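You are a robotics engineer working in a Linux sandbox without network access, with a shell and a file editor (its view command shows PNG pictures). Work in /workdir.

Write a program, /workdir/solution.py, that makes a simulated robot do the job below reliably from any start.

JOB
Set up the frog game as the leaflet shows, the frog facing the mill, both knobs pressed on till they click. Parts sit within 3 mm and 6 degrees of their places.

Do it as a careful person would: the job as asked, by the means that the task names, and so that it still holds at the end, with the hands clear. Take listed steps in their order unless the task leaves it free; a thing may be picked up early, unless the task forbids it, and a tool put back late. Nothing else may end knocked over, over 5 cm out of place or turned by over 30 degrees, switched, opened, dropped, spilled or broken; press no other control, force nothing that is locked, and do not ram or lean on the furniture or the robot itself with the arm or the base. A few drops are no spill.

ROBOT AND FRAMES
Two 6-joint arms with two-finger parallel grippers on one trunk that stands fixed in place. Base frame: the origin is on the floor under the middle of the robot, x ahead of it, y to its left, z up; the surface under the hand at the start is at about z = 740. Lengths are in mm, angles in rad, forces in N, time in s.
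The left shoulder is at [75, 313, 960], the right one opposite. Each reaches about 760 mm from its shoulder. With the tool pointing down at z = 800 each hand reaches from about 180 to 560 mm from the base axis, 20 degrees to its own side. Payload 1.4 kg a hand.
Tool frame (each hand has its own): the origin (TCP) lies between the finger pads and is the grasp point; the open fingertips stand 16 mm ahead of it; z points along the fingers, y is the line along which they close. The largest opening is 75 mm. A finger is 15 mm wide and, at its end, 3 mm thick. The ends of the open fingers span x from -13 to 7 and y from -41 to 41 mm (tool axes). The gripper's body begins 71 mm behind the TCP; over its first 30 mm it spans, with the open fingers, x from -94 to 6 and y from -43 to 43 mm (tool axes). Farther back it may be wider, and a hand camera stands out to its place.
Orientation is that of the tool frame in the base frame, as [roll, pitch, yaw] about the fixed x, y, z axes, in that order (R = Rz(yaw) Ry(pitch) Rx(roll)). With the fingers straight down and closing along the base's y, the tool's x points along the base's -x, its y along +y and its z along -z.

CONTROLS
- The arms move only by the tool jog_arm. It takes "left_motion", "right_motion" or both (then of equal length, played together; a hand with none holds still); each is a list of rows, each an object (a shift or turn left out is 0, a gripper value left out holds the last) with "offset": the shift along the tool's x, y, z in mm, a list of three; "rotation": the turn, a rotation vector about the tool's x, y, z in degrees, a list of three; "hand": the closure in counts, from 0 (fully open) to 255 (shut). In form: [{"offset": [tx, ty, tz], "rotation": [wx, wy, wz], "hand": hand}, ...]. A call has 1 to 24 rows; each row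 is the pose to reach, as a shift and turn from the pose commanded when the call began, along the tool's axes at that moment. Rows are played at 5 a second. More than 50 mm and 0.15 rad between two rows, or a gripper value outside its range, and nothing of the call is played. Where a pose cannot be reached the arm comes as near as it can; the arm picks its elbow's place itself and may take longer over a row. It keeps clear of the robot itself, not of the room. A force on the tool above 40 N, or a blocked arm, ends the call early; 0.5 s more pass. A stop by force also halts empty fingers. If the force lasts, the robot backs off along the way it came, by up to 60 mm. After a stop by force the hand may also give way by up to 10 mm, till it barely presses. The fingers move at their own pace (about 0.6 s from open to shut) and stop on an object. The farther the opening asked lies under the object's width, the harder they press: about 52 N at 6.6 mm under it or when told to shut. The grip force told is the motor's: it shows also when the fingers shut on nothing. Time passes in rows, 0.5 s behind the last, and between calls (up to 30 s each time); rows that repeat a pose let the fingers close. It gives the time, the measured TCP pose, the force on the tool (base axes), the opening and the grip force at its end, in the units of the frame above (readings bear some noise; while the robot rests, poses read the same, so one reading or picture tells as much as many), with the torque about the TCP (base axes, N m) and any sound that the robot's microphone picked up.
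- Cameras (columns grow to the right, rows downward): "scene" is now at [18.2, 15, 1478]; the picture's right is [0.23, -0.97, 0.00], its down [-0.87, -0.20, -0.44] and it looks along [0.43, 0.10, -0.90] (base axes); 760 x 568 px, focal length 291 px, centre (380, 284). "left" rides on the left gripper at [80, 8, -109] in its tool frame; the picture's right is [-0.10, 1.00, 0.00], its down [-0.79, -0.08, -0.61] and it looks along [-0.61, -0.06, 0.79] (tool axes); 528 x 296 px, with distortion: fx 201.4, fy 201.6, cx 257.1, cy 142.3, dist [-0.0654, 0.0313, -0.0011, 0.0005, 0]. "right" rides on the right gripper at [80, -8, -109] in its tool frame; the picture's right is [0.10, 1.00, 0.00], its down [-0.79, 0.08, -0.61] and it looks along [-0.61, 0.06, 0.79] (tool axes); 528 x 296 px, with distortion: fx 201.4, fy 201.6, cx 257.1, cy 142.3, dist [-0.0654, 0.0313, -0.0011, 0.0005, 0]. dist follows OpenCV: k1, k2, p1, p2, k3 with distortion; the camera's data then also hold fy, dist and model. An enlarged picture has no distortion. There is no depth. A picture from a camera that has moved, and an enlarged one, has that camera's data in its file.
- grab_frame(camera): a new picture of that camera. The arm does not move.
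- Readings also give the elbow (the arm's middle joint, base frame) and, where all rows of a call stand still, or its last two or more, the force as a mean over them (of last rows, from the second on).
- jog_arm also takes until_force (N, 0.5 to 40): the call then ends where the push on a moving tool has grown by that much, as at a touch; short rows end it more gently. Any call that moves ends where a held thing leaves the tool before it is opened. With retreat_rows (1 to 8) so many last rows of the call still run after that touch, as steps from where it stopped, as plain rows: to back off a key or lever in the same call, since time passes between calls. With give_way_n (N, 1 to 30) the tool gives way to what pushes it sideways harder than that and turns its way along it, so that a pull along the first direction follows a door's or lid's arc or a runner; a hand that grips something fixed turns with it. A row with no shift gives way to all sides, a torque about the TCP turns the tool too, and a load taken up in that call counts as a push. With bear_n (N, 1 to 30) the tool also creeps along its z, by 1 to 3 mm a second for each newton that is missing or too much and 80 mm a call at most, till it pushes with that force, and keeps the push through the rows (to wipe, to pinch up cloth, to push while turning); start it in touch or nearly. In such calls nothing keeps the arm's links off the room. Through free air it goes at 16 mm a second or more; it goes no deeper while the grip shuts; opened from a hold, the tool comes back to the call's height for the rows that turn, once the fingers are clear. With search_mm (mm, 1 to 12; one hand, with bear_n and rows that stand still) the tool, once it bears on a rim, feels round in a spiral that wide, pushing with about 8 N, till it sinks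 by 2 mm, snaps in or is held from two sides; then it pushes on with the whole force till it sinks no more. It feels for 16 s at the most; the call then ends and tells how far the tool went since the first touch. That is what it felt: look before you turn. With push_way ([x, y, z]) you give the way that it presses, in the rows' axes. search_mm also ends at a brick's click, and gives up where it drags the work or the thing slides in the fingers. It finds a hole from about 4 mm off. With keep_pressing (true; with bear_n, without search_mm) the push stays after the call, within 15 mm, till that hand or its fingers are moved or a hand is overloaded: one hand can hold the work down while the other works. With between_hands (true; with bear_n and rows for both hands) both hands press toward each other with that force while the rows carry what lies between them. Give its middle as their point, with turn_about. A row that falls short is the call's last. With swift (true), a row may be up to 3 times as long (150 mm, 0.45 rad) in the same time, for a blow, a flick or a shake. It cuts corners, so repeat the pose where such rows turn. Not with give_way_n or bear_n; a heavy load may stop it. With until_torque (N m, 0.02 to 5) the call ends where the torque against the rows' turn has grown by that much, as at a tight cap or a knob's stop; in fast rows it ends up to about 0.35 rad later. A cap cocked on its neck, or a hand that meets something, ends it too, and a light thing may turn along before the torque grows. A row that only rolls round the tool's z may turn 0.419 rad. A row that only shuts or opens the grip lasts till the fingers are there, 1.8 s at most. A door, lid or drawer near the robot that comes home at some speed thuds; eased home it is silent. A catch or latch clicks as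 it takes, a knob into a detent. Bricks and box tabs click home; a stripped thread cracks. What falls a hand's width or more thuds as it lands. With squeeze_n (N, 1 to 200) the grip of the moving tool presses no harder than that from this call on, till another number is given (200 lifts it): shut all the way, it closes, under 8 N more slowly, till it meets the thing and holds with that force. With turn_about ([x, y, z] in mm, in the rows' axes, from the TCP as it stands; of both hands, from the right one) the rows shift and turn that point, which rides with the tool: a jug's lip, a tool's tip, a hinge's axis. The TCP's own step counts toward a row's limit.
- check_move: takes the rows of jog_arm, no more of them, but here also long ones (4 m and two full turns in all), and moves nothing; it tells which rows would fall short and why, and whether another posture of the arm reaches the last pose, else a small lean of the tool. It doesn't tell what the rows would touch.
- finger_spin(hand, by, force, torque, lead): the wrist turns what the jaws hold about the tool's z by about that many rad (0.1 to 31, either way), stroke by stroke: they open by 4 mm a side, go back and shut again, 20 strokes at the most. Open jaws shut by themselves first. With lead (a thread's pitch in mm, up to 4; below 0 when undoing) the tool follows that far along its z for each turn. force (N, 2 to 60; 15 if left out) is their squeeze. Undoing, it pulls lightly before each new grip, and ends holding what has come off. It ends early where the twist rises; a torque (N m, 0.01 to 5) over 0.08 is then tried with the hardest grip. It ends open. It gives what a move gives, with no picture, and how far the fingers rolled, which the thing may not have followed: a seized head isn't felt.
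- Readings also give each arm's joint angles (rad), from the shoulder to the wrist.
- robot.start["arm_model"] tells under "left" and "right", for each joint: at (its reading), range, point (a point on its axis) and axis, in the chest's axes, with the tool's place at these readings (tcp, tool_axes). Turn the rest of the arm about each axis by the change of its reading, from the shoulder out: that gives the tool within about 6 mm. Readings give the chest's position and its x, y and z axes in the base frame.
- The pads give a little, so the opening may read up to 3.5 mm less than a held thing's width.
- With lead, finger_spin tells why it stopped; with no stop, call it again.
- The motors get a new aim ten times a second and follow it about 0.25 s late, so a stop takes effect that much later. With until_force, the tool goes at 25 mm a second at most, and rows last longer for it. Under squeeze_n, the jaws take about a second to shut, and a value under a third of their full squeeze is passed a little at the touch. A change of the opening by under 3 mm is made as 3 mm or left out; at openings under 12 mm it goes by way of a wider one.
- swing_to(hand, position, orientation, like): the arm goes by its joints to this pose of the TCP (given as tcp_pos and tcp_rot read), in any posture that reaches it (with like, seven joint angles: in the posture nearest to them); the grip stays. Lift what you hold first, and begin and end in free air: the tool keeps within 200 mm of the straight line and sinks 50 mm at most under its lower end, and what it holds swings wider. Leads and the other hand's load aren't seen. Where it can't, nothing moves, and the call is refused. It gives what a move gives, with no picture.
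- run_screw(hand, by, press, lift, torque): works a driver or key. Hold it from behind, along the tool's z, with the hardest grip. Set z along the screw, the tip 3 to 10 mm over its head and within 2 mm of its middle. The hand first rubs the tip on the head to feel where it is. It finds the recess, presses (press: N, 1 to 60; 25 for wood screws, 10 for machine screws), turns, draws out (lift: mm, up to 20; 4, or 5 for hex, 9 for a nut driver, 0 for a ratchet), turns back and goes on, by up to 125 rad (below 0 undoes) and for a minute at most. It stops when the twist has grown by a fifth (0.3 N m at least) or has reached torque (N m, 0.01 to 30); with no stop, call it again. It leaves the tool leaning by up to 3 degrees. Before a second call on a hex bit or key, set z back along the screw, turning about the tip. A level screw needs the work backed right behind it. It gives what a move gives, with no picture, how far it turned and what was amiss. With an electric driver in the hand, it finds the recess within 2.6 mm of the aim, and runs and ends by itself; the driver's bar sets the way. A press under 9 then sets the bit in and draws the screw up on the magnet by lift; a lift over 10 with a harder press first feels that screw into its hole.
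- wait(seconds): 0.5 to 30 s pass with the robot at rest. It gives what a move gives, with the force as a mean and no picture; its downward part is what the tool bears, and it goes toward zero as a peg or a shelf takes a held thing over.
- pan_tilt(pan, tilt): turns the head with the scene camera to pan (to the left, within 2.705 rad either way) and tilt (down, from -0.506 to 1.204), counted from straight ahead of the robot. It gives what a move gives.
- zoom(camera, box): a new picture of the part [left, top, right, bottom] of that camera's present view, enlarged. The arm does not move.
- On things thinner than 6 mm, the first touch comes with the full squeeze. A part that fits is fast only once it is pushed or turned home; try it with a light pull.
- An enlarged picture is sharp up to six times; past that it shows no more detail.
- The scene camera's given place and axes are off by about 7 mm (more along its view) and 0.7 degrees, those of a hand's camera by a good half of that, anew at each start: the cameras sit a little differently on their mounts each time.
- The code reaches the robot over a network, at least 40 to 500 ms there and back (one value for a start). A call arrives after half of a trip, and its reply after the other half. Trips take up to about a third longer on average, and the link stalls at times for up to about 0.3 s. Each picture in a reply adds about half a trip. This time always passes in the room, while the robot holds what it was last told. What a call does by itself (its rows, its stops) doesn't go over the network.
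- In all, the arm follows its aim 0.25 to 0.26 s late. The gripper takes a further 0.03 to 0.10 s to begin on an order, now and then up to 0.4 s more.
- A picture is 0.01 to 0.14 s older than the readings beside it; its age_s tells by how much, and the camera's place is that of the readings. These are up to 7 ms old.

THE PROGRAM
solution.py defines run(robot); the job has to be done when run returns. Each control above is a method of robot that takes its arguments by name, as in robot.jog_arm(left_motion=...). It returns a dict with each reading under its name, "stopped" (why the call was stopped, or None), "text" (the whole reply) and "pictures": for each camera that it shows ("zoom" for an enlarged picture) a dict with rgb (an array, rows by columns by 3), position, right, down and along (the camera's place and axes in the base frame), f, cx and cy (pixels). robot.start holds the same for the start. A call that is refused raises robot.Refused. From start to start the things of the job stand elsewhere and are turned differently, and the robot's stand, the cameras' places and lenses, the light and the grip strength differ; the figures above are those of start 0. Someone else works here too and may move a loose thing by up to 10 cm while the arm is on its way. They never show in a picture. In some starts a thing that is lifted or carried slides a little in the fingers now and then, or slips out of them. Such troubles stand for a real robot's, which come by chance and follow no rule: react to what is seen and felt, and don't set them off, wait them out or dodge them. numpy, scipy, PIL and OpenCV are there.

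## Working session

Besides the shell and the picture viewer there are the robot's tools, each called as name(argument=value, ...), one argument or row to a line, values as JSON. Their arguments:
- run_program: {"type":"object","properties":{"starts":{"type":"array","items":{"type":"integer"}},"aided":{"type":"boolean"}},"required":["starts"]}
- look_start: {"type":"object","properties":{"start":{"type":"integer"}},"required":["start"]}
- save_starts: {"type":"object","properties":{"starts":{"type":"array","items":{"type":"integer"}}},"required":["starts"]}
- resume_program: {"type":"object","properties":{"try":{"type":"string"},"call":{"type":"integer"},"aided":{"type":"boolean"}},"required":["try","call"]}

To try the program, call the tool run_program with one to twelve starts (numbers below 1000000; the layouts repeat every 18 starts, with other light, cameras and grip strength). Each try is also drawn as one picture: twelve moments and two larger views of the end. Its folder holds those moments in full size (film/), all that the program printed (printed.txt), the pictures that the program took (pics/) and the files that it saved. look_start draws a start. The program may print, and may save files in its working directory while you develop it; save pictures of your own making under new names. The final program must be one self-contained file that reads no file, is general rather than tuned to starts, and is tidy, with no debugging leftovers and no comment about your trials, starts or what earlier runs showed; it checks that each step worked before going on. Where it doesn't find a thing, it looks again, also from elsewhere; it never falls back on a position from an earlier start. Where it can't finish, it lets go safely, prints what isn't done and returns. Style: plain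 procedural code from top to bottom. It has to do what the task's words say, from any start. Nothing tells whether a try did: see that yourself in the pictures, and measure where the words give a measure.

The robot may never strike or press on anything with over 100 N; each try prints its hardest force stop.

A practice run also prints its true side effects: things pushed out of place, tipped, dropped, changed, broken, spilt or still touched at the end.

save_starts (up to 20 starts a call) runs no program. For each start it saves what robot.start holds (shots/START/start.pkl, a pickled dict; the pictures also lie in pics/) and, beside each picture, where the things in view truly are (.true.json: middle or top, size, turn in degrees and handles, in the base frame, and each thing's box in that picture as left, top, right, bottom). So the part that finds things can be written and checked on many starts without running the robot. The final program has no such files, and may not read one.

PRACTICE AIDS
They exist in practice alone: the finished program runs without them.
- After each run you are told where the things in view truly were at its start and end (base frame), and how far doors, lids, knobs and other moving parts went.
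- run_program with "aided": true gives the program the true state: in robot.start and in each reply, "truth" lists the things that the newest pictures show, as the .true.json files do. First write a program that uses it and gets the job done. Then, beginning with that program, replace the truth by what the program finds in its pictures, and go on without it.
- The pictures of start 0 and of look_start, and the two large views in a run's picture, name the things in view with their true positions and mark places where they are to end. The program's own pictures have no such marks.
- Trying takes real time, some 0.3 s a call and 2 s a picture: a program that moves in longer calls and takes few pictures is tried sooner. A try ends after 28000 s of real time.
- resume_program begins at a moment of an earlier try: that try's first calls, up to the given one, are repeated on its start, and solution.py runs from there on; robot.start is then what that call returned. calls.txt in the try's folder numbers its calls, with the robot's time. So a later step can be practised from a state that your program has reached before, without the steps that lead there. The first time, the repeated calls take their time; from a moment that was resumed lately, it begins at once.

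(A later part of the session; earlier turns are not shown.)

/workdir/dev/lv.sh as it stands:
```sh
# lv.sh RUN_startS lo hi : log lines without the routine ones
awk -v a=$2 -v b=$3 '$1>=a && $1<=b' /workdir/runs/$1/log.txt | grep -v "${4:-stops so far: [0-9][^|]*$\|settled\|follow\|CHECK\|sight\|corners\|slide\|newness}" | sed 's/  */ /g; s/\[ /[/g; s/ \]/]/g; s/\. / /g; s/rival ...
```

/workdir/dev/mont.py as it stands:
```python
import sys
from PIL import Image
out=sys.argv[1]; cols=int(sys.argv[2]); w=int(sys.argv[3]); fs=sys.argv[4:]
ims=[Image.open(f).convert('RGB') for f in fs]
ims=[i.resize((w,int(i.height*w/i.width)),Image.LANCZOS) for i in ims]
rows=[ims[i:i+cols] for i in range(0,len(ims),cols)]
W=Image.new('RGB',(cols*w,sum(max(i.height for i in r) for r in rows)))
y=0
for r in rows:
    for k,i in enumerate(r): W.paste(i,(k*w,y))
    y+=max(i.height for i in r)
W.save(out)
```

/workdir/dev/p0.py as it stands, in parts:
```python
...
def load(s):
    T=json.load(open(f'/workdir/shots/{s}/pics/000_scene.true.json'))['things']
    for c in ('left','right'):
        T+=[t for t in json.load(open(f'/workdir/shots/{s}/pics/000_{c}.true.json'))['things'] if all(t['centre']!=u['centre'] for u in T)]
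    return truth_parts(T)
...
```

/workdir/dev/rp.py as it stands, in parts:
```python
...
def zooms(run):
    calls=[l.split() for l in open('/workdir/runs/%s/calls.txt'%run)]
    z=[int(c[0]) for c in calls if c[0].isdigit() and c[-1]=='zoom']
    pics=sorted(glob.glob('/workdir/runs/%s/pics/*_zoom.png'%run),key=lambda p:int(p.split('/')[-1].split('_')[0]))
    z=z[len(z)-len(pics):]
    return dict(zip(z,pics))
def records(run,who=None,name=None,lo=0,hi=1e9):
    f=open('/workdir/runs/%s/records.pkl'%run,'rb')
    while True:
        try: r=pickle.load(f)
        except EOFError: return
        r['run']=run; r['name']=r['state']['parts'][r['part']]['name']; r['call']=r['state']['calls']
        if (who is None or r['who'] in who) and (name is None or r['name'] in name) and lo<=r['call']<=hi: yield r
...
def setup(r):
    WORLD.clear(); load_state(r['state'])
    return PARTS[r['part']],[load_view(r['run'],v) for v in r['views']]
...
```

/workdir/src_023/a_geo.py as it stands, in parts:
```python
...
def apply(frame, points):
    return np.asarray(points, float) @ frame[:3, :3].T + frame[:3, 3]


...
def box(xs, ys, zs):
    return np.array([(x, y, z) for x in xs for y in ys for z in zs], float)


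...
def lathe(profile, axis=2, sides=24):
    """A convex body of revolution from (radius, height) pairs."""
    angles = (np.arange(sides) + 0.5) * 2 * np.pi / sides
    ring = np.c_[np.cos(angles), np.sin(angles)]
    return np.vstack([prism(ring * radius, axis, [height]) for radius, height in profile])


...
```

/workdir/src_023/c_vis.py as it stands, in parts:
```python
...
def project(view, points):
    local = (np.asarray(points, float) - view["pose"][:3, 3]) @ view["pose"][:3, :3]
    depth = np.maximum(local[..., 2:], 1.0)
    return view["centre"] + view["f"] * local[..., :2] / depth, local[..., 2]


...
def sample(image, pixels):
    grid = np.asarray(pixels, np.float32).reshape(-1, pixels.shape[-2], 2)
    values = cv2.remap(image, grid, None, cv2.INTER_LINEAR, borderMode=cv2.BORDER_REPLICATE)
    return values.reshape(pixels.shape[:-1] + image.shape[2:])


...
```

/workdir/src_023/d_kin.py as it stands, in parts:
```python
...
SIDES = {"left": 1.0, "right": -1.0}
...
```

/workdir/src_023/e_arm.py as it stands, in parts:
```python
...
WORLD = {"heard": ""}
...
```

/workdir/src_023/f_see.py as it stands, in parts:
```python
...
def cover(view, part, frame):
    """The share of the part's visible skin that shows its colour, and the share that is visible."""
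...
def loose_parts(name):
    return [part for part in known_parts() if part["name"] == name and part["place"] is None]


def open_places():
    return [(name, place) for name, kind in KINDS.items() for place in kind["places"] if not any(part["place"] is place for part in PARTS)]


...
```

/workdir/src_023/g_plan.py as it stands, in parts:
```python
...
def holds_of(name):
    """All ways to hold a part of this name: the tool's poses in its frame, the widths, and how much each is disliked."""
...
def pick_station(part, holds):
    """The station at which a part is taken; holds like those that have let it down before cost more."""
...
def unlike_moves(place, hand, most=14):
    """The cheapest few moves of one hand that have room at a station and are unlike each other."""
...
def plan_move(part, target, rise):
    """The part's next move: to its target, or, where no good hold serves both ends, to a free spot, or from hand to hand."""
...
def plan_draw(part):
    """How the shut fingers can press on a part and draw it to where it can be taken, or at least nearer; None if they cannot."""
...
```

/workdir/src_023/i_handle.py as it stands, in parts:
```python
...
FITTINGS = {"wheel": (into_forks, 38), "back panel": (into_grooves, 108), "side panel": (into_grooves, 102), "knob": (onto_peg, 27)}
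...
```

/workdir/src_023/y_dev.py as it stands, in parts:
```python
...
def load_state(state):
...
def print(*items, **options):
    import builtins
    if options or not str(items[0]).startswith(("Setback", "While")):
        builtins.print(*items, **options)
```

View /workdir/dev/m.png

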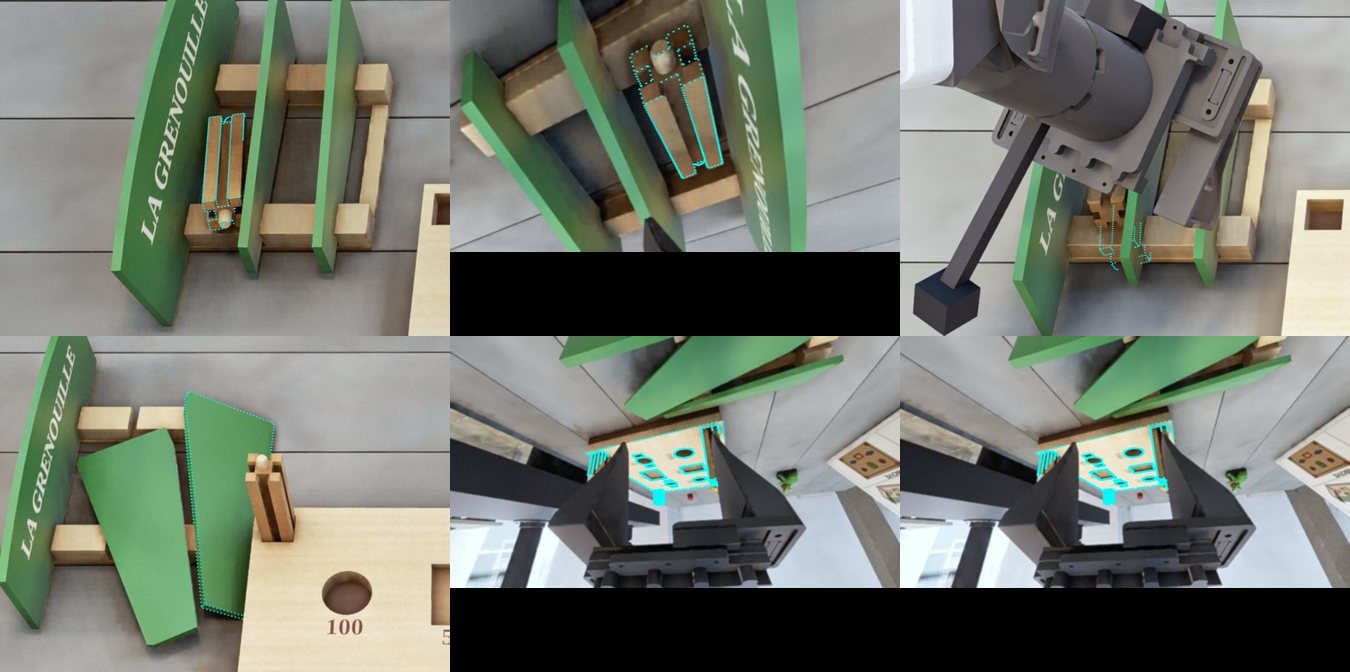

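```bash
cd /workdir; sh dev/lv.sh 024_start5 268 325 | grep "confirm\|STEP\|CHAOS d\|look_cl" | cut -c1-130; ls runs/024_start5/state_* | tr '\n' ' ' | sed 's/runs.024_start5.//g'; cat > dev/p8.py <<'E'
# why no plan: p8.py RUN call name
exec(open('/workdir/dev/rp.py').read())
def log(*a): pass
load_state(pickle.load(open('/workdir/runs/%s/state_%s.pkl'%(sys.argv[1],sys.argv[2]),'rb')))
name=sys.argv[3]
for part in loose_parts(name):
    holds=holds_of(name); st=pick_station(part,holds)
    print(name,part['pose'][:3,3].round(),'up',part['pose'][2,:3].round(2),'reachable',np.isfinite(st['least']).sum(axis=1))
    for h in SIDES:
        for m in unlike_moves(st,h,5): print('  ',h,round(m['cost'],1),m['hold'][:3,3].round(),(m['hold'][:3,2]*10).round(),round(m['width']),m['ends'][0]['opening'])
    place=[p for n,p in open_places() if n==name][0]; t=time.time()
    plan=plan_move(part,WORLD['board']@place,FITTINGS.get(name,(0,35))[1])
    print('  plan',plan and (plan['hand'],round(plan['cost'],1),plan['final'],'takings' in plan),'%.0fs'%(time.time()-t))
    if not plan: d=plan_draw(part); print('  draw',d and d['way'].round())
E
echo; for c in $(ls runs/024_start5/state_* | sed 's/.*state_//; s/.pkl//' | sort -n | awk '$1>285 && $1<330' | sed -n '1p;$p'); do echo $c; python dev/p8.py 024_start5 $c "side panel"; done
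```

```text
274 confirm scene 1 side panel 0.26 [573.9 231.2 745.] up [0 0 10.] 
275 confirm scene 1 side panel 0.26 [573.2 231.6 745.] up [0 0 10.] 
276 confirm scene 1 side panel 0.14 [504.5 166.1 745.] up [0 0 10.] 
277 confirm scene 1 side panel 0.30 [501.1 188.4 745.] up [0 -0 10.] 
278 confirm scene 1 side panel 0.94 [509.8 145.8 742.3] up [0 -8.5 5.3] 
278 STEP side panel at [0 -142.] 2
282 confirm left 2 side panel 0.95 [510.4 146 741.5] up [0 -8.5 5.3] 
284 fit look_closer side panel 0.95 0 ((l 0.96 150) (s 0.93 150)) [0.1 0 -0 -0 0 0.] 
287 STEP side panel at [0 -142.] 3
288 fit look_closer side panel 0.94 0 ((s 0.94 150)) [0.3 0.1 -0 0.2 -0.3 -0.] 
301 CHAOS drop side panel 4 [546.4 254 893.5]
310 confirm scene 1 side panel 0.19 [524.2 197.8 745.] up [0 0 10.] 
311 confirm scene 1 side panel 0.49 [429.5 234.2 745.1] up [0 -0 10.] 
312 confirm scene 1 side panel 0.19 [521.5 193.1 745.] up [0 0 10.] 
313 confirm scene 1 side panel 0.15 [530.8 216.2 745.] up [0 0 10.] 
314 confirm scene 1 side panel 0.14 [486.1 215.6 745.] up [0 0 10.] 
315 confirm scene 1 side panel 0.79 [477.2 263.4 743.7] up [-0 10 -0.1] 
315 STEP side panel at [0 -142.] 4
320 confirm left 2 side panel 0.68 [464.1 256.5 765.2] up [-0 10 -0.] 
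322 fit look_closer side panel 0.71 0 ((l 0.70 150) (s 0.72 107)) [-0.7 -0.7 0.6 0.5 0.1 0.1] 
325 STEP side panel at [0 -142.] 5
state_130.pkl state_170.pkl state_210.pkl state_23.pkl state_250.pkl state_271.pkl state_285.pkl state_307.pkl state_323.pkl state_326.pkl state_335.pkl state_344.pkl state_346.pkl state_355.pkl state_364.pkl state_373.pkl state_38.pkl state_382.pkl state_391.pkl state_400.pkl state_409.pkl state_411.pkl state_440.pkl state_53.pkl state_88.pkl 
307
side panel [511. 146. 741.] up [ 0.   -0.85  0.53] reachable [216  66]
  plan None 1s
  draw [-70.   0.   0.]
326
side panel [510. 146. 741.] up [ 0.   -0.85  0.53] reachable [214  65]
  plan None 1s
  draw None
side panel [463. 256. 766.] up [ 0.    1.   -0.01] reachable [160  33]
  plan None 1s
  draw [-39.   7.   0.]
```

```bash
cd /workdir; sh dev/lv.sh 024_start8 100 116 | grep -v "fit come" | cut -c1-150;  sh dev/lv.sh 024_start8 262 290 | cut -c1-190; echo; sh dev/lv.sh 024_start8 512 680 | grep -v "fit meas\|below\|fit come" | cut -c1-150 | head -50
```

```text
109 grasp 23.40 24
112 fit measure_hold tall post 0.92 0 ((l 0.91 150) (s 0.93 150)) [-1.2 -1.6 -2.5 -0.3 0.7 -0.5] 
112 hold [3 -1.1 0.3 0.4 0.8 0.2]
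112 SETBACK the left arm has no free way 
262 confirm scene 1 short post 0.33 [211.8 286.6 740.] up [0 -0 10.] 
263 confirm scene 1 short post 0.20 [532.3 251.5 740.] up [0 0 10.] 
264 confirm scene 1 short post 0.14 [662.8 -270.3 740.] up [0 0 10.] 
265 confirm scene 1 short post 0.97 [196.9 285.9 752.] up [10 0 0.] 
265 STEP short post at [-102 -142.] 2
265 watch left 7 1.15 [87.5 73.6 98.1] [1.1 -4.3 -9.]
270 fit inspect short post 0.93 0 ((l 0.90 150) (s 0.96 150)) [-0.3 -0 0.1 0.4 0.1 0.2] 
270 confirm left 2 short post 0.93 [196.6 285.9 752.] up [10 -0 0.] 
272 fit look_closer short post 0.92 0 ((l 0.87 150) (s 0.96 150)) [-0 -0 0 0.1 -0 0.] 
272 mouths left [-4.6 -5 -2.8 53.5]
272 mouths scene [-6.1 -3.6 -1 14.5]
273 PLAN short post left 13.91 True 24.00 [-9.7 0 55.5] [7.7 0 -6.4] (46.00 46.00) False
276 fit come_to short post 0.93 0 ((l 0.93 150)) [0.2 1 -0.2 -0.2 -0.1 -0.3] 
282 fit come_to short post 0.90 0 ((l 0.90 150)) [-3.2 -0.6 -0.2 -0.1 0 -0.] 
283 TEXT stops so far: 1, the hardest at 57 N | stopped in row 3 (left hand): the force on the tool passed its limit at 57 N (the readings are from after the stop); the c
284 SETBACK the arm stopped: stopped in row 3 (left hand): the force on the tool passed its limit at 57 N (the readings are from after the stop); the commanded pose is no
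289 STEP short post at [-102 -142.] 3
290 fit look_closer short post 0.97 0 ((s 0.97 150)) [3.4 -0.2 0 -0 0 0.2] 
290 PLAN short post left 14.96 True 24.00 [-9.7 0 55.5] [7.7 0 -6.4] (46.00 46.00) False

512 grasp 25.50 27
515 hold [-0.9 1.2 0.9 -0.7 -1.5 -2.6]
516 CHAOS drop knob 4 [497.6 -366.3 827.9]
517 HEARD thud
519 SETBACK CHAOS: the held thing left the tool 
525 confirm scene 1 knob 0.76 [505.7 -319.4 740.] up [-0 0 10.] 
525 STEP knob at [102 -142.] 2
526 fit look_closer knob 0.78 0 ((s 0.78 87)) [0 -0.2 -0 -0.2 -0.1 -0.1] 
526 PLAN knob right 3.05 True 27 [-0.1 0 29.2] [-1.7 0 -9.8] (49 49) False
536 grasp 23.80 27
539 hold [-1.6 1.6 -1 0.2 -10.9 -2.]
541 watch left 8 1.51 [-191.1 216.7 121.9] [0.7 -8 -6.]
548 hold [-4.6 -0 1.3 1.2 -8.3 -1.]
550 fit onto_peg tall post 0.93 0 ((l 0.93 150) (r 0.00 0)) [0.2 0.1 0.1 0 -0 0.1] 
550 peg [0.2 0.1 0.1]
554 hold [3 -1.6 0.7 1.9 7.6 -0.2]
558 hold [-0.3 1.7 -1.1 -3.2 -1.5 -1.3]
563 hold [1.5 -0.3 -1.1 -0.7 1 -0.1]
569 hold [0.3 0.6 -0.2 -1.4 0.3 -1.6]
569 above [0 0 0.] [0.2 0.5 0.8]
572 hold [1.2 -0.2 -1.4 -1.2 -0.1 -0.7]
576 hold [-0.2 0.2 1.6 -0.5 0.8 0.7]
584 hold [-1.5 0.5 0.6 -0.6 -2.2 -1.1]
588 hold [1.1 -0.3 -0.1 1 1.5 -1.4]
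588 above [0 0 0.] [1 -0.5 0.5]
591 hold [1.5 -0.8 -1.7 1 0.4 -0.8]
595 hold [-0.8 0.1 0.6 1.4 -0.1 -0.4]
603 hold [-0 0.2 -0.2 -0.2 -0.4 -0.2]
603 above [1.2 0 0.] [2.2 -0.4 0.8]
606 hold [-0.7 -2 1.9 2.5 1.5 1.3]
610 hold [-1.5 -0.7 0.1 0.4 -3.6 1.5]
616 hold [1.2 1.1 2.4 0.9 5.1 -1.8]
624 hold [-3.6 -0.4 0.8 0.4 -5.1 0.4]
628 hold [3.7 -1.2 -2.4 3.9 3.1 0.5]
628 SETBACK the knob sits askew in the hand 
640 STEP knob at [102 -142.] 3
641 fit look_closer knob 0.54 0 ((s 0.54 82)) [-0.3 -3.3 0 0 0 3.2] 
641 PLAN knob right 3.11 True 27 [-4.6 0 28.2] [2.4 0 -9.7] (49 49) False
650 grasp 25.50 27
653 hold [0.6 -0.2 -6.5 1 -12.2 -2.3]
654 watch left 25 0.90 [-155.8 117.5 96.] [8 0.7 -6.]
659 hold [-0.1 2.9 1.5 -9.3 1.3 -0.1]
661 fit onto_peg tall post 0.94 0 ((l 0.94 150) (r 0.93 150)) [0 -0.3 0.3 -0.2 -0 0.1] 
661 peg [-0.1 0 0.3]
661 SETBACK the knob sits askew in the hand 
672 STEP knob at [102 -142.] 4
673 fit look_closer knob 0.76 0 ((s 0.76 73)) [-2.7 -2 -0 -0.1 -0.4 0.4] 
673 PLAN knob right 3.49 True 27 [-8.3 0 25.4] [6.2 0 -7.9] (49 49) False
675 SETBACK the knob is no longer where it was seen 
679 confirm scene 1 knob 0.74 [317.3 -272 740.] up [-0.1 0 10.] 
```

```bash
cd /workdir; R=runs/024_start8; python dev/mont.py dev/m.png 4 340 $R/fit_282_left_shortpost.jpg $R/fit_290_scene_shortpost.jpg $R/fit_526_scene_knob.jpg $(ls $R/fit_53[0-5]_right_knob.jpg | tail -1) $(ls $R/fit_53[7-9]_right_knob.jpg | tail -1) $(ls $R/fit_5[67]*_left_knob.jpg | head -1) $(ls $R/fit_5[67]*_right_knob.jpg | head -1) $(ls $R/fit_67[0-9]_*_knob.jpg | tail -1); grep "^5[23][0-9] fit come\|^53[0-9] fit meas" $R/log.txt | cut -c1-120; grep "^28[0-3] " $R/log.txt | cut -c1-100; sed -n '/^28[1-4] /p' $R/calls.txt | cut -c1-120
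```

```text
529 fit come_to knob 0.58 1 ((r 0.62 63)) [-4.3  1.7  2.5  3.2 -4.  -1.1] 
533 fit come_to knob 0.73 0 ((r 0.73 67)) [ 0.2  0.3  0.2 -0.1 -0.1 -1.3] 
539 fit measure_hold knob 0.84 0 ((s 0.80 41) (r 0.87 42)) [  1.7  -1.6   0.7 -10.9  -1.5   1.2] 
281   settled 4 3.40
282 fit come_to short post 0.90 0 ((l 0.90 150)) [-3.2 -0.6 -0.2 -0.1  0.  -0. ] 
283 TEXT stops so far: 1, the hardest at 57 N | stopped in row 3 (left hand): the force on the tool 
281 489.6 s jog_arm
282 490.0 s zoom
283 491.8 s jog_arm
284 492.9 s swing_to
```

View /workdir/dev/m.png

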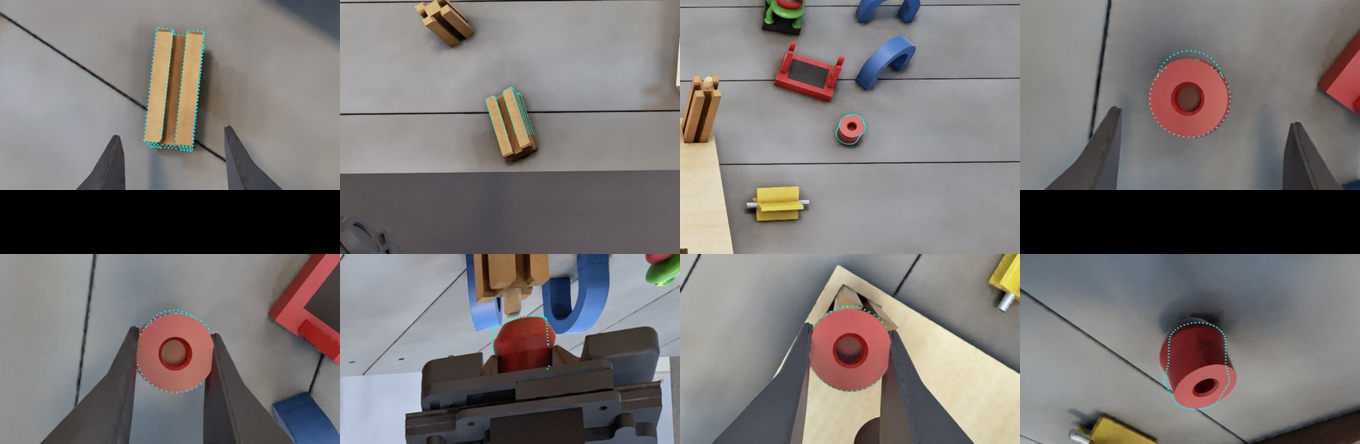

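```bash
cd /workdir; sh dev/lv.sh 024_start0 355 475 | grep -v "fit meas\|hold \|dip\|slid\|sink\|fit come\|watch" | awk '!($2=="confirm" && $7<0.5 && $7!~/post/)' | cut -c1-125 | head -34; echo; sh dev/lv.sh 024_start10 112 150 | cut -c1-140; ls runs/024_start0/fit_4[01]*
```

```text
355 grasp 23.20 24.00
359 CHAOS drop short post 6 [378.8 348.1 865.2]
360 HEARD thud
362 SETBACK CHAOS: the held thing left the tool 
368 confirm scene 1 short post 0.58 [332.1 304.8 740.] up [0 -0 10.] 
368 STEP short post at [-102 142.] 2
372 fit inspect short post 0.41 0 ((s 0.60 150) (l 0.21 150)) [-0.7 0.1 -0.3 0.2 1.3 0.5] 
372 confirm left 2 short post 0.92 [368.1 335.7 751.7] up [10 0.1 -0.] 
374 fit look_closer short post 0.91 0 ((l 0.93 150) (s 0.90 150)) [0 -0 -0.3 -0.1 -0.1 -0.] 
374 mouths left [34.2 36.9 46.4 13.6]
374 mouths scene [1.1 -6.2 0.2 3.1]
375 PLAN short post left 14.89 True 24.00 [-9.7 0 55.5] [7.7 0 -6.4] (46.00 46.00) False
383 grasp 23.20 24.00
407 rests [0.1 0.1 0.6] [-1.1 0.2 0.5]
415 fit look_closer short post 0.67 0 ((r 0.79 150) (s 0.55 150)) [0.3 -0.3 0.1 -0.5 -0.4 0.4] 
415 DONE short post True True
419 fit look_closer short post 0.32 0 ((s 0.32 150)) [-0.3 -0.2 -0 0 -0 0.6] 
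419 lost short post 0.33 1.00
422 confirm scene 1 short post 0.54 [424 -210.8 780.6] up [2.5 7.6 -6.] 
423 STEP search for short post 1
441 confirm left 1 short post 0.74 [274.8 150 773.9] up [-0 0 10.] 
445 fit look_closer short post 0.41 1 ((s 0.45 150)) [-9.1 -13.3 -0 0 -0 0.1] 
445 lost short post 0.18 1.00
448 confirm scene 1 short post 0.53 [422.7 -213 777.4] up [2.7 7.2 -6.4] 
449 STEP search for short post 2
457 confirm left 1 short post 0.80 [258.7 131 740.2] up [0 0 10.] 
460 STEP short post at [-102 142.] 3
461 fit look_closer short post 0.44 1 ((s 0.48 150)) [18.5 12.1 0 -0 0 0.1] 
461 SETBACK the short post is no longer where it was seen 
466 confirm scene 1 short post 0.57 [420.7 -207.6 782.5] up [-2.8 -7.8 -5.6] 
466 STEP short post at [-102 142.] 4
469 fit inspect short post 0.31 0 ((r 0.20 150) (s 0.43 150)) [-0.6 1.4 -1 -1 0.1 0.] 
470 SETBACK the short post is no longer where it was seen 
475 confirm scene 1 short post 0.53 [423.6 -213.8 776.] up [2.6 7.2 -6.4] 

116 confirm scene 1 frog 0.36 [612.4 -128.2 739.9] up [0.1 0.1 10.] 
117 confirm scene 1 frog 0.72 [617.5 -156.9 785.3] up [-6.2 -3.6 -7.] 
117 STEP frog at [44 0.] 2
117 watch right 128 1.58 [-41.5 139.5 41.] [7.7 -2.1 -6.]
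122 fit inspect frog 0.60 0 ((r 0.60 150) (s 0.00 0)) [0.5 0.5 -3.7 -0.3 -0.6 0.1] 
122 confirm right 2 frog 0.61 [611.8 -151.3 784.4] up [-6.1 -3.7 -7.] 
124 fit look_closer frog 0.59 0 ((r 0.59 150) (s 0.00 0)) [2 -1.8 -1.3 -0.1 0.1 0.1] 
125 PLAN frog right 4.50 True 44 [-12.6 0 1.6] [5.6 0 8.3] (66) True
128 fit come_to frog 0.84 1 ((r 0.88 150)) [8.9 -8.7 -3.4 0.4 0.4 -0.2] 
128 SETBACK the frog is no longer where it was seen 
132 confirm scene 1 frog 0.32 [621.4 -127.9 740.] up [0 0.1 10.] 
133 confirm scene 1 frog 0.72 [617.5 -156.9 785.3] up [-6.2 -3.6 -7.] 
133 STEP frog at [44 0.] 3
133 watch right 127 1.58 [-41.5 139.5 41.] [7.7 -2.1 -6.]
138 fit inspect frog 0.61 0 ((r 0.61 150) (s 0.00 0)) [0.8 0.6 -3.8 -0.2 -0.6 0.] 
138 confirm right 2 frog 0.62 [612 -150.9 784.4] up [-6.1 -3.7 -7.] 
140 fit look_closer frog 0.60 0 ((r 0.60 150) (s 0.00 0)) [2.1 -2.1 -1.1 -0 0 -0.1] 
141 PLAN frog right 6.00 True 44 [-12.6 0 1.6] [5.6 0 8.3] (66) True
144 fit come_to frog 0.84 1 ((r 0.88 150)) [8.8 -9 -3.3 0.3 0.3 -0.] 
144 SETBACK the frog is no longer where it was seen 
148 confirm scene 1 frog 0.32 [621.2 -127.3 740.] up [0 0 10.] 
149 confirm scene 1 frog 0.73 [617.5 -156.9 785.3] up [-6.2 -3.6 -7.] 
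149 STEP frog at [44 0.] 4
149 watch right 127 1.58 [-41.5 139.6 41.] [7.7 -2.1 -6.]
runs/024_start0/fit_406_left_shortpost.jpg
runs/024_start0/fit_407_right_shortpost.jpg
runs/024_start0/fit_413_right_sight.jpg
runs/024_start0/fit_414_right_shortpost.jpg
runs/024_start0/fit_415_scene_shortpost.jpg
runs/024_start0/fit_419_scene_shortpost.jpg
```

```bash
cd /workdir; R=runs/024_start0; python - <<'E'
exec(open('/workdir/dev/rp.py').read())
z=zooms('024_start0')
print(type(z), [z[k] for k in (421,422)] if hasattr(z,'keys') else z[:2])
open('/tmp/f','w').write(' '.join(str(z[k]) for k in (421,422)))
E
python dev/mont.py dev/m.png 4 340 $R/fit_414_right_shortpost.jpg $R/fit_419_scene_shortpost.jpg $(cat /tmp/f) runs/024_start10/fit_12[0-4]_right_frog.jpg runs/024_start10/fit_122_scene_frog.jpg  runs/024_start10/fit_128_right_frog.jpg
```

```text
<class 'dict'> ['/workdir/runs/024_start0/pics/468_zoom.png', '/workdir/runs/024_start0/pics/469_zoom.png']
```

View /workdir/dev/m.png

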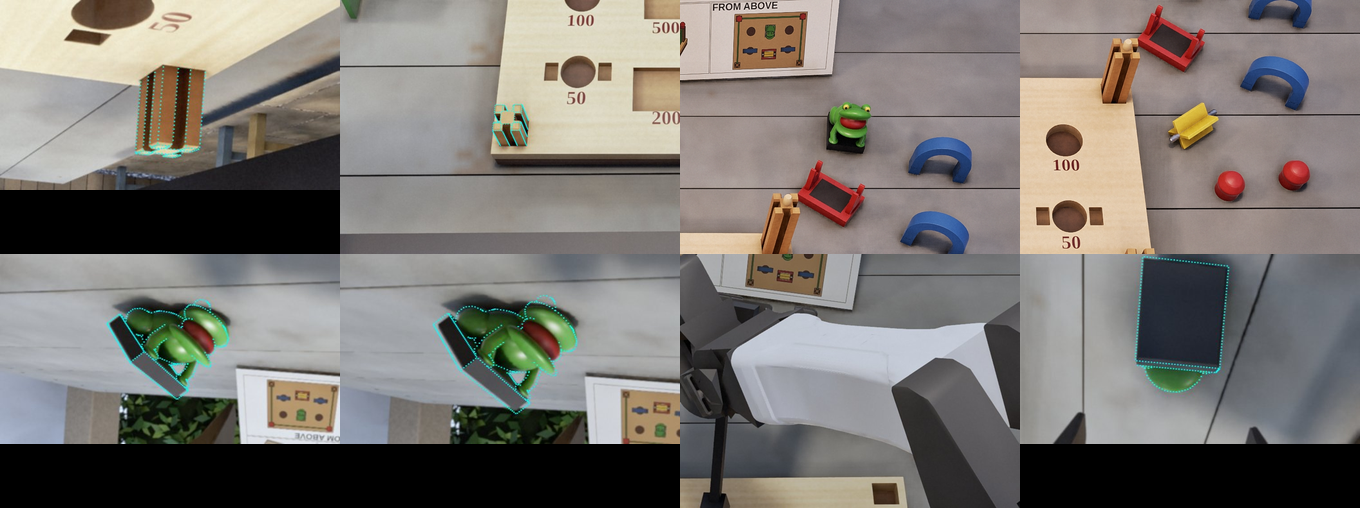

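```bash
cd /workdir; for n in "short post" "tall post" bridge wheel knob frog mill "side panel" "back panel"; do echo -n "$n: "; grep -h -B1 "DONE $n True" runs/01[89]_*/log.txt runs/02[0-4]_*/log.txt 2>/dev/null| grep "fit look_closer" | grep -o "(s [0-9.]* [0-9]*)" | awk '$3+0>30{print $2}' | sort -n | awk '{a[NR]=$1} END{print NR, a[1],a[2],a[3],a[4],a[5], "med",a[int(NR/2)]}'; done; grep -h " lost " runs/01[89]_*/log.txt | cut -c1-60 | tr '\n' ';'; echo; sed -n 1,60p dev/rp.py
```

```text
short post: 79 0.31 0.38 0.40 0.48 0.48 med 0.94
tall post: 80 0.80 0.80 0.80 0.81 0.81 med 0.90
bridge: 57 0.52 0.54 0.66 0.73 0.80 med 0.86
wheel: 31 0.58 0.59 0.59 0.60 0.64 med 0.68
knob: 76 0.00 0.00 0.01 0.65 0.87 med 0.91
frog: 32 0.00 0.61 0.63 0.63 0.64 med 0.67
mill: 31 0.85 0.86 0.86 0.87 0.87 med 0.90
side panel: 46 0.78 0.81 0.82 0.82 0.82 med 0.97
back panel: 24 0.86 0.87 0.87 0.87 0.89 med 0.94
452 lost short post 0.00 1.00;677 lost short post 0.47 1.00;352 lost short post 0.49 1.00;574 lost short post 0.00 0.92;400 lost short post 0.00 0.99;441 lost tall post 0.49 1.00;442 lost short post 0.00 1.00;511 lost tall post 0.26 0.90;801 SETBACK the board was lost from sight ;
# offline replay of recorded fits:  exec this, then  for r in records(run): redo(r)
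exec(open('/workdir/dev/lib.py').read())
import functools
@functools.lru_cache(None)
def zooms(run):
    calls=[l.split() for l in open('/workdir/runs/%s/calls.txt'%run)]
    z=[int(c[0]) for c in calls if c[0].isdigit() and c[-1]=='zoom']
    pics=sorted(glob.glob('/workdir/runs/%s/pics/*_zoom.png'%run),key=lambda p:int(p.split('/')[-1].split('_')[0]))
    z=z[len(z)-len(pics):]
    return dict(zip(z,pics))
def records(run,who=None,name=None,lo=0,hi=1e9):
    f=open('/workdir/runs/%s/records.pkl'%run,'rb')
    while True:
        try: r=pickle.load(f)
        except EOFError: return
        r['run']=run; r['name']=r['state']['parts'][r['part']]['name']; r['call']=r['state']['calls']
        if (who is None or r['who'] in who) and (name is None or r['name'] in name) and lo<=r['call']<=hi: yield r
def load_view(run,v):
    w=view_of(load_pic(zooms(run)[v['call']]),WORLD['gains'][v['camera']])
    return dict(v,rgb=w['rgb'],maps={})
def setup(r):
    WORLD.clear(); load_state(r['state'])
    return PARTS[r['part']],[load_view(r['run'],v) for v in r['views']]
def err(r,frame):
    if isinstance(r['truth'],str): return np.full(3,np.nan)
    m=KINDS[r['name']]['hull']['middle']
    return r['truth']+apply(frame,m)-apply(r['best'][0],m)
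def redo(r):
    part,views=setup(r)
    frame,share=fit_part(part,r['frame'],views,r['spreads'],r['pivot'])
    return frame,share,part,views
```

```bash
cd /workdir; sed -n '/^def likeness/,/^def [a-k,m-z]/p' src/c_vis.py | head -40; grep -n "COLOURS\|TINTS" src/c_vis.py | head; cat > dev/q1.py <<'E'
exec(open('/workdir/dev/rp.py').read())
def log(*a): pass
rows=[]
for run in sorted(glob.glob('/workdir/runs/01[89]_*')+glob.glob('/workdir/runs/024_*')):
    run=run.split('/')[-1]
    for r in records(run,('look_closer',),('short post',)):
        f=r['best'][0]
        if abs(f[2,3]-758)>3 or f[2,2]<0.99: continue
        part,views=setup(r); v=views[-1]
        c,vis=cover(v,part,f)
        if vis>0.5 and c<0.62:
            top=np.median(sample(v['rgb'],project(v,apply(f,box((-8.5,8.5),(-8.5,8.5),[58])))[0]),axis=0)
            brd=np.median(sample(v['rgb'],project(v,apply(WORLD['board'],box((-100,-85),(-90,90),[0])))[0]),axis=0)
            print(run,r['call'],f[:2,3].round(),'cover %.2f'%c,top.round(2),brd.round(2),np.log(top[0]/top[2]).round(2),np.log(brd[0]/brd[2]).round(2))
E
python dev/q1.py
```

```text
def likeness(view, colour):
    """How much each pixel looks like a colour, from 0 to 1."""
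    if colour not in view["maps"]:
        r, g, b = np.moveaxis(view["rgb"], 2, 0)
        top = np.maximum(np.maximum(r, g), b) + 0.04
        if colour == "red":
            value = ramp((r - np.maximum(g, b)) / top, 0.25, 0.5) * ramp(np.abs(g - b) / top, 0.24, 0.14)
        elif colour == "green":
            value = ramp((g - np.maximum(r, b)) / top, 0.06, 0.2)
        elif colour == "blue":
            value = ramp((b - r) / top, 0.25, 0.5) * ramp((b - g) / top, 0.08, 0.2)
        elif colour == "yellow":
            value = ramp((g - b) / top, 0.33, 0.52) * ramp(g / (r + 0.02), 0.62, 0.74) * ramp((r - g) / top, -0.1, -0.02)
        elif colour == "brown":
            # Lit from above it is nearly as pale as the board and the rack, so that tint counts only away from them.
            away = 1 - cv2.dilate(silhouette(view, furniture()), np.ones((9, 9), np.uint8))
            value = ramp((r - b) / top + 0.08 * away, 0.25, 0.45) * ramp((r - g) / top + 0.06 * away, 0.1, 0.2) * ramp((g - b) / top, 0.03, 0.12)
        elif colour == "pale":
            value = ramp((r - b) / top, 0.03, 0.13) * ramp(r, 0.3, 0.75)
        else:
            value = ramp(top, 0.42, 0.16)
        view["maps"][colour] = value.astype(np.float32)
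    return view["maps"][colour]


def silhouette(view, bodies):
018_start0 426 [ 277. -146.] cover 0.40 [0.78 0.68 0.47] [0.81 0.77 0.66] 0.51 0.21
018_start0 468 [275. 138.] cover 0.38 [0.77 0.68 0.47] [0.79 0.75 0.62] 0.5 0.24
018_start10 504 [ 276. -162.] cover 0.33 [0.68 0.59 0.41] [0.71 0.67 0.59] 0.5 0.17
018_start10 565 [276. 123.] cover 0.25 [0.67 0.59 0.42] [0.71 0.68 0.6 ] 0.46 0.17
018_start6 673 [ 279. -136.] cover 0.27 [0.88 0.78 0.55] [0.93 0.89 0.78] 0.47 0.17
018_start6 677 [ 279. -136.] cover 0.27 [0.89 0.79 0.56] [0.92 0.89 0.77] 0.46 0.18
018_start6 678 [ 279. -136.] cover 0.50 [0.89 0.79 0.57] [0.92 0.89 0.77] 0.45 0.18
018_start6 722 [275. 149.] cover 0.38 [0.88 0.78 0.56] [0.91 0.87 0.74] 0.45 0.2
019_start15 539 [271. 137.] cover 0.47 [0.86 0.74 0.54] [0.86 0.79 0.67] 0.46 0.25
024_start0 345 [ 273. -144.] cover 0.47 [0.78 0.68 0.46] [0.83 0.81 0.7 ] 0.53 0.18
024_start0 415 [272. 140.] cover 0.38 [0.77 0.67 0.46] [0.83 0.79 0.69] 0.52 0.18
024_start0 419 [271. 140.] cover 0.25 [0.78 0.68 0.48] [0.83 0.8  0.7 ] 0.49 0.17
024_start0 543 [272. 141.] cover 0.41 [0.77 0.67 0.46] [0.82 0.79 0.69] 0.51 0.17
024_start0 633 [271. 140.] cover 0.25 [0.78 0.68 0.48] [0.82 0.79 0.69] 0.49 0.17
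024_start6 310 [ 277. -136.] cover 0.52 [0.89 0.79 0.56] [0.94 0.91 0.8 ] 0.46 0.15
024_start6 384 [273. 148.] cover 0.35 [0.88 0.79 0.58] [0.93 0.91 0.81] 0.41 0.14
024_start6 387 [273. 148.] cover 0.41 [0.88 0.79 0.59] [0.93 0.91 0.81] 0.41 0.14
024_start6 556 [273. 148.] cover 0.41 [0.89 0.8  0.59] [0.93 0.91 0.81] 0.4 0.14
024_start6 567 [273. 148.] cover 0.41 [0.89 0.8  0.59] [0.93 0.91 0.81] 0.41 0.14
024_start6 578 [273. 148.] cover 0.41 [0.89 0.8  0.59] [0.93 0.91 0.81] 0.41 0.14
024_start6 589 [273. 148.] cover 0.41 [0.89 0.8  0.59] [0.94 0.91 0.81] 0.41 0.14
```

```bash
cd /workdir; cat > dev/q2.py <<'E'
exec(open('/workdir/dev/rp.py').read())
def log(*a): pass
def ratio(v,frame):
    ring=lambda r,z: apply(frame,lathe([(r,z)],sides=16))
    g=lambda p: sample(v['rgb'],project(v,p)[0])[:,0]
    inner=np.r_[g(ring(1.5,29)),g(ring(3,29)),g(ring(4.5,29))]
    return np.percentile(inner,15)/np.median(g(ring(8,27.5)))
out={}
for run in sorted(glob.glob('/workdir/runs/01[89]_*')+glob.glob('/workdir/runs/02[014]_*')):
    run=run.split('/')[-1]
    for r in records(run,('look_closer','come_to'),('knob',)):
        f=r['best'][0]
        if f[2,2]<0.95 or f[2,3]>760 or r['best'][1]<0.45: continue
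        part,views=setup(r)
        for v in views:
            if cover(v,part,f)[1]>0.7: out.setdefault((r['who'],v['camera']=='scene'),[]).append((round(ratio(v,f),2),run[1:3]+'_'+run[9:],r['call']))
for k,l in out.items():
    l.sort(); print(k,len(l),' '.join('%.2f:%s:%d'%x for x in l[:22]),'median',l[len(l)//2][0])
E
python dev/q2.py
```

```text
Traceback (most recent call last):
  File "/workdir/dev/q2.py", line 14, in <module>
    part,views=setup(r)
               ~~~~~^^^
  File "<string>", line 22, in setup
  File "/workdir/src/y_dev.py", line 61, in load_state
    part["place"] = next(p for p in part["kind"]["places"] if np.allclose(p, part["place"]))
                    ~~~~^^^^^^^^^^^^^^^^^^^^^^^^^^^^^^^^^^^^^^^^^^^^^^^^^^^^^^^^^^^^^^^^^^^^
StopIteration
```

```bash
cd /workdir; sed -i 's/part\["place"\] = next(p for p in part\["kind"\]\["places"\] if np.allclose(p, part\["place"\]))/part["place"] = next((p for p in part["kind"]["places"] if np.allclose(p, part["place"])), None)/' src/y_dev.py; python dev/q2.py
```

```text
('look_closer', True) 154 0.18:24_8:797 0.24:24_8:641 0.46:24_8:680 0.64:24_8:673 0.96:20_10:809 0.97:20_10:817 0.97:24_8:914 0.98:18_4:764 0.99:19_15:771 0.99:19_24:713 0.99:20_3:719 0.99:21_9:385 0.99:24_13:817 0.99:24_3:482 0.99:24_6:872 1.00:18_1:699 1.00:18_14:779 1.00:18_6:938 1.00:18_6:989 1.00:18_9:782 1.00:19_17:793 1.00:19_21:751 median 1.01
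('come_to', False) 277 0.14:24_8:682 0.24:24_8:685 0.32:24_8:799 0.35:24_8:529 0.40:24_8:802 0.44:24_8:533 0.74:20_2:544 0.80:19_29:811 0.80:24_0:708 0.80:24_8:441 0.81:18_7:762 0.82:19_17:799 0.82:20_10:911 0.83:19_26:800 0.83:20_0:794 0.83:20_3:744 0.84:18_6:944 0.84:21_0:780 0.84:21_8:389 0.84:24_0:574 0.85:18_10:880 0.85:20_0:769 median 0.95
```

```bash
cd /workdir; cat runs/01[89]_*/log.txt runs/02[0134]_*/log.txt | awk '$2=="PLAN"||$2=="ASIDE"{n=$3 ($4=="post"||$4=="panel"?$4:"")} $2=="grasp"{print n, int($4), $3-$4}' | sort -k1,1 -k2,2n -k3,3n | awk '{k=$1" "$2; c[k]++; v[k,c[k]]=$3} END{for(k in c){n=c[k]; printf "%s n=%d lo %.1f %.1f  med %.1f  hi %.1f %.1f %.1f\n",k,n,v[k,1],v[k,2],v[k,int((n+1)/2)],v[k,n-2],v[k,n-1],v[k,n]}}' | sort
```

```text
backpanel 6 n=39 lo -0.8 -0.8  med -0.5  hi -0.5 -0.5 -0.5
bridge 12 n=3 lo 0.5 1.8  med 1.8  hi 0.5 1.8 2.0
bridge 18 n=61 lo -1.4 -0.8  med -0.6  hi -0.5 -0.5 -0.4
bridge 64 n=36 lo -2.0 -2.0  med -1.3  hi -0.6 -0.4 0.1
frog 38 n=2 lo -1.0 -1.0  med -1.0  hi 0.0 -1.0 -1.0
frog 39 n=73 lo -1.8 -1.4  med -0.3  hi 5.0 5.4 5.7
frog 44 n=4 lo -0.4 -0.3  med -0.3  hi -0.3 -0.3 -0.3
frog 61 n=6 lo -27.3 -27.2  med -27.2  hi -26.8 1.9 2.6
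knob 24 n=2 lo -1.9 -0.2  med -1.9  hi 0.0 -1.9 -0.2
knob 27 n=156 lo -27.0 -4.1  med -1.5  hi -1.2 -1.1 -1.1
mill 19 n=5 lo 0.1 0.2  med 0.3  hi 0.3 0.3 0.4
mill 6 n=2 lo -0.5 -0.5  med -0.5  hi 0.0 -0.5 -0.5
mill 60 n=40 lo -0.9 -0.8  med -0.6  hi -0.5 -0.5 -0.5
shortpost 24 n=116 lo -1.0 -1.0  med -0.8  hi -0.5 -0.5 -0.5
shortpost 58 n=1 lo -0.6 0.0  med -0.6  hi 0.0 0.0 -0.6
sidepanel 6 n=74 lo -1.1 -1.1  med -0.9  hi 21.5 22.1 22.1
tallpost 24 n=135 lo -5.3 -1.0  med -0.8  hi -0.5 -0.4 5.5
wheel 27 n=61 lo -1.8 -1.8  med -1.4  hi -1.1 -1.1 -1.1
wheel 42 n=1 lo 10.5 0.0  med 10.5  hi 0.0 0.0 10.5
```

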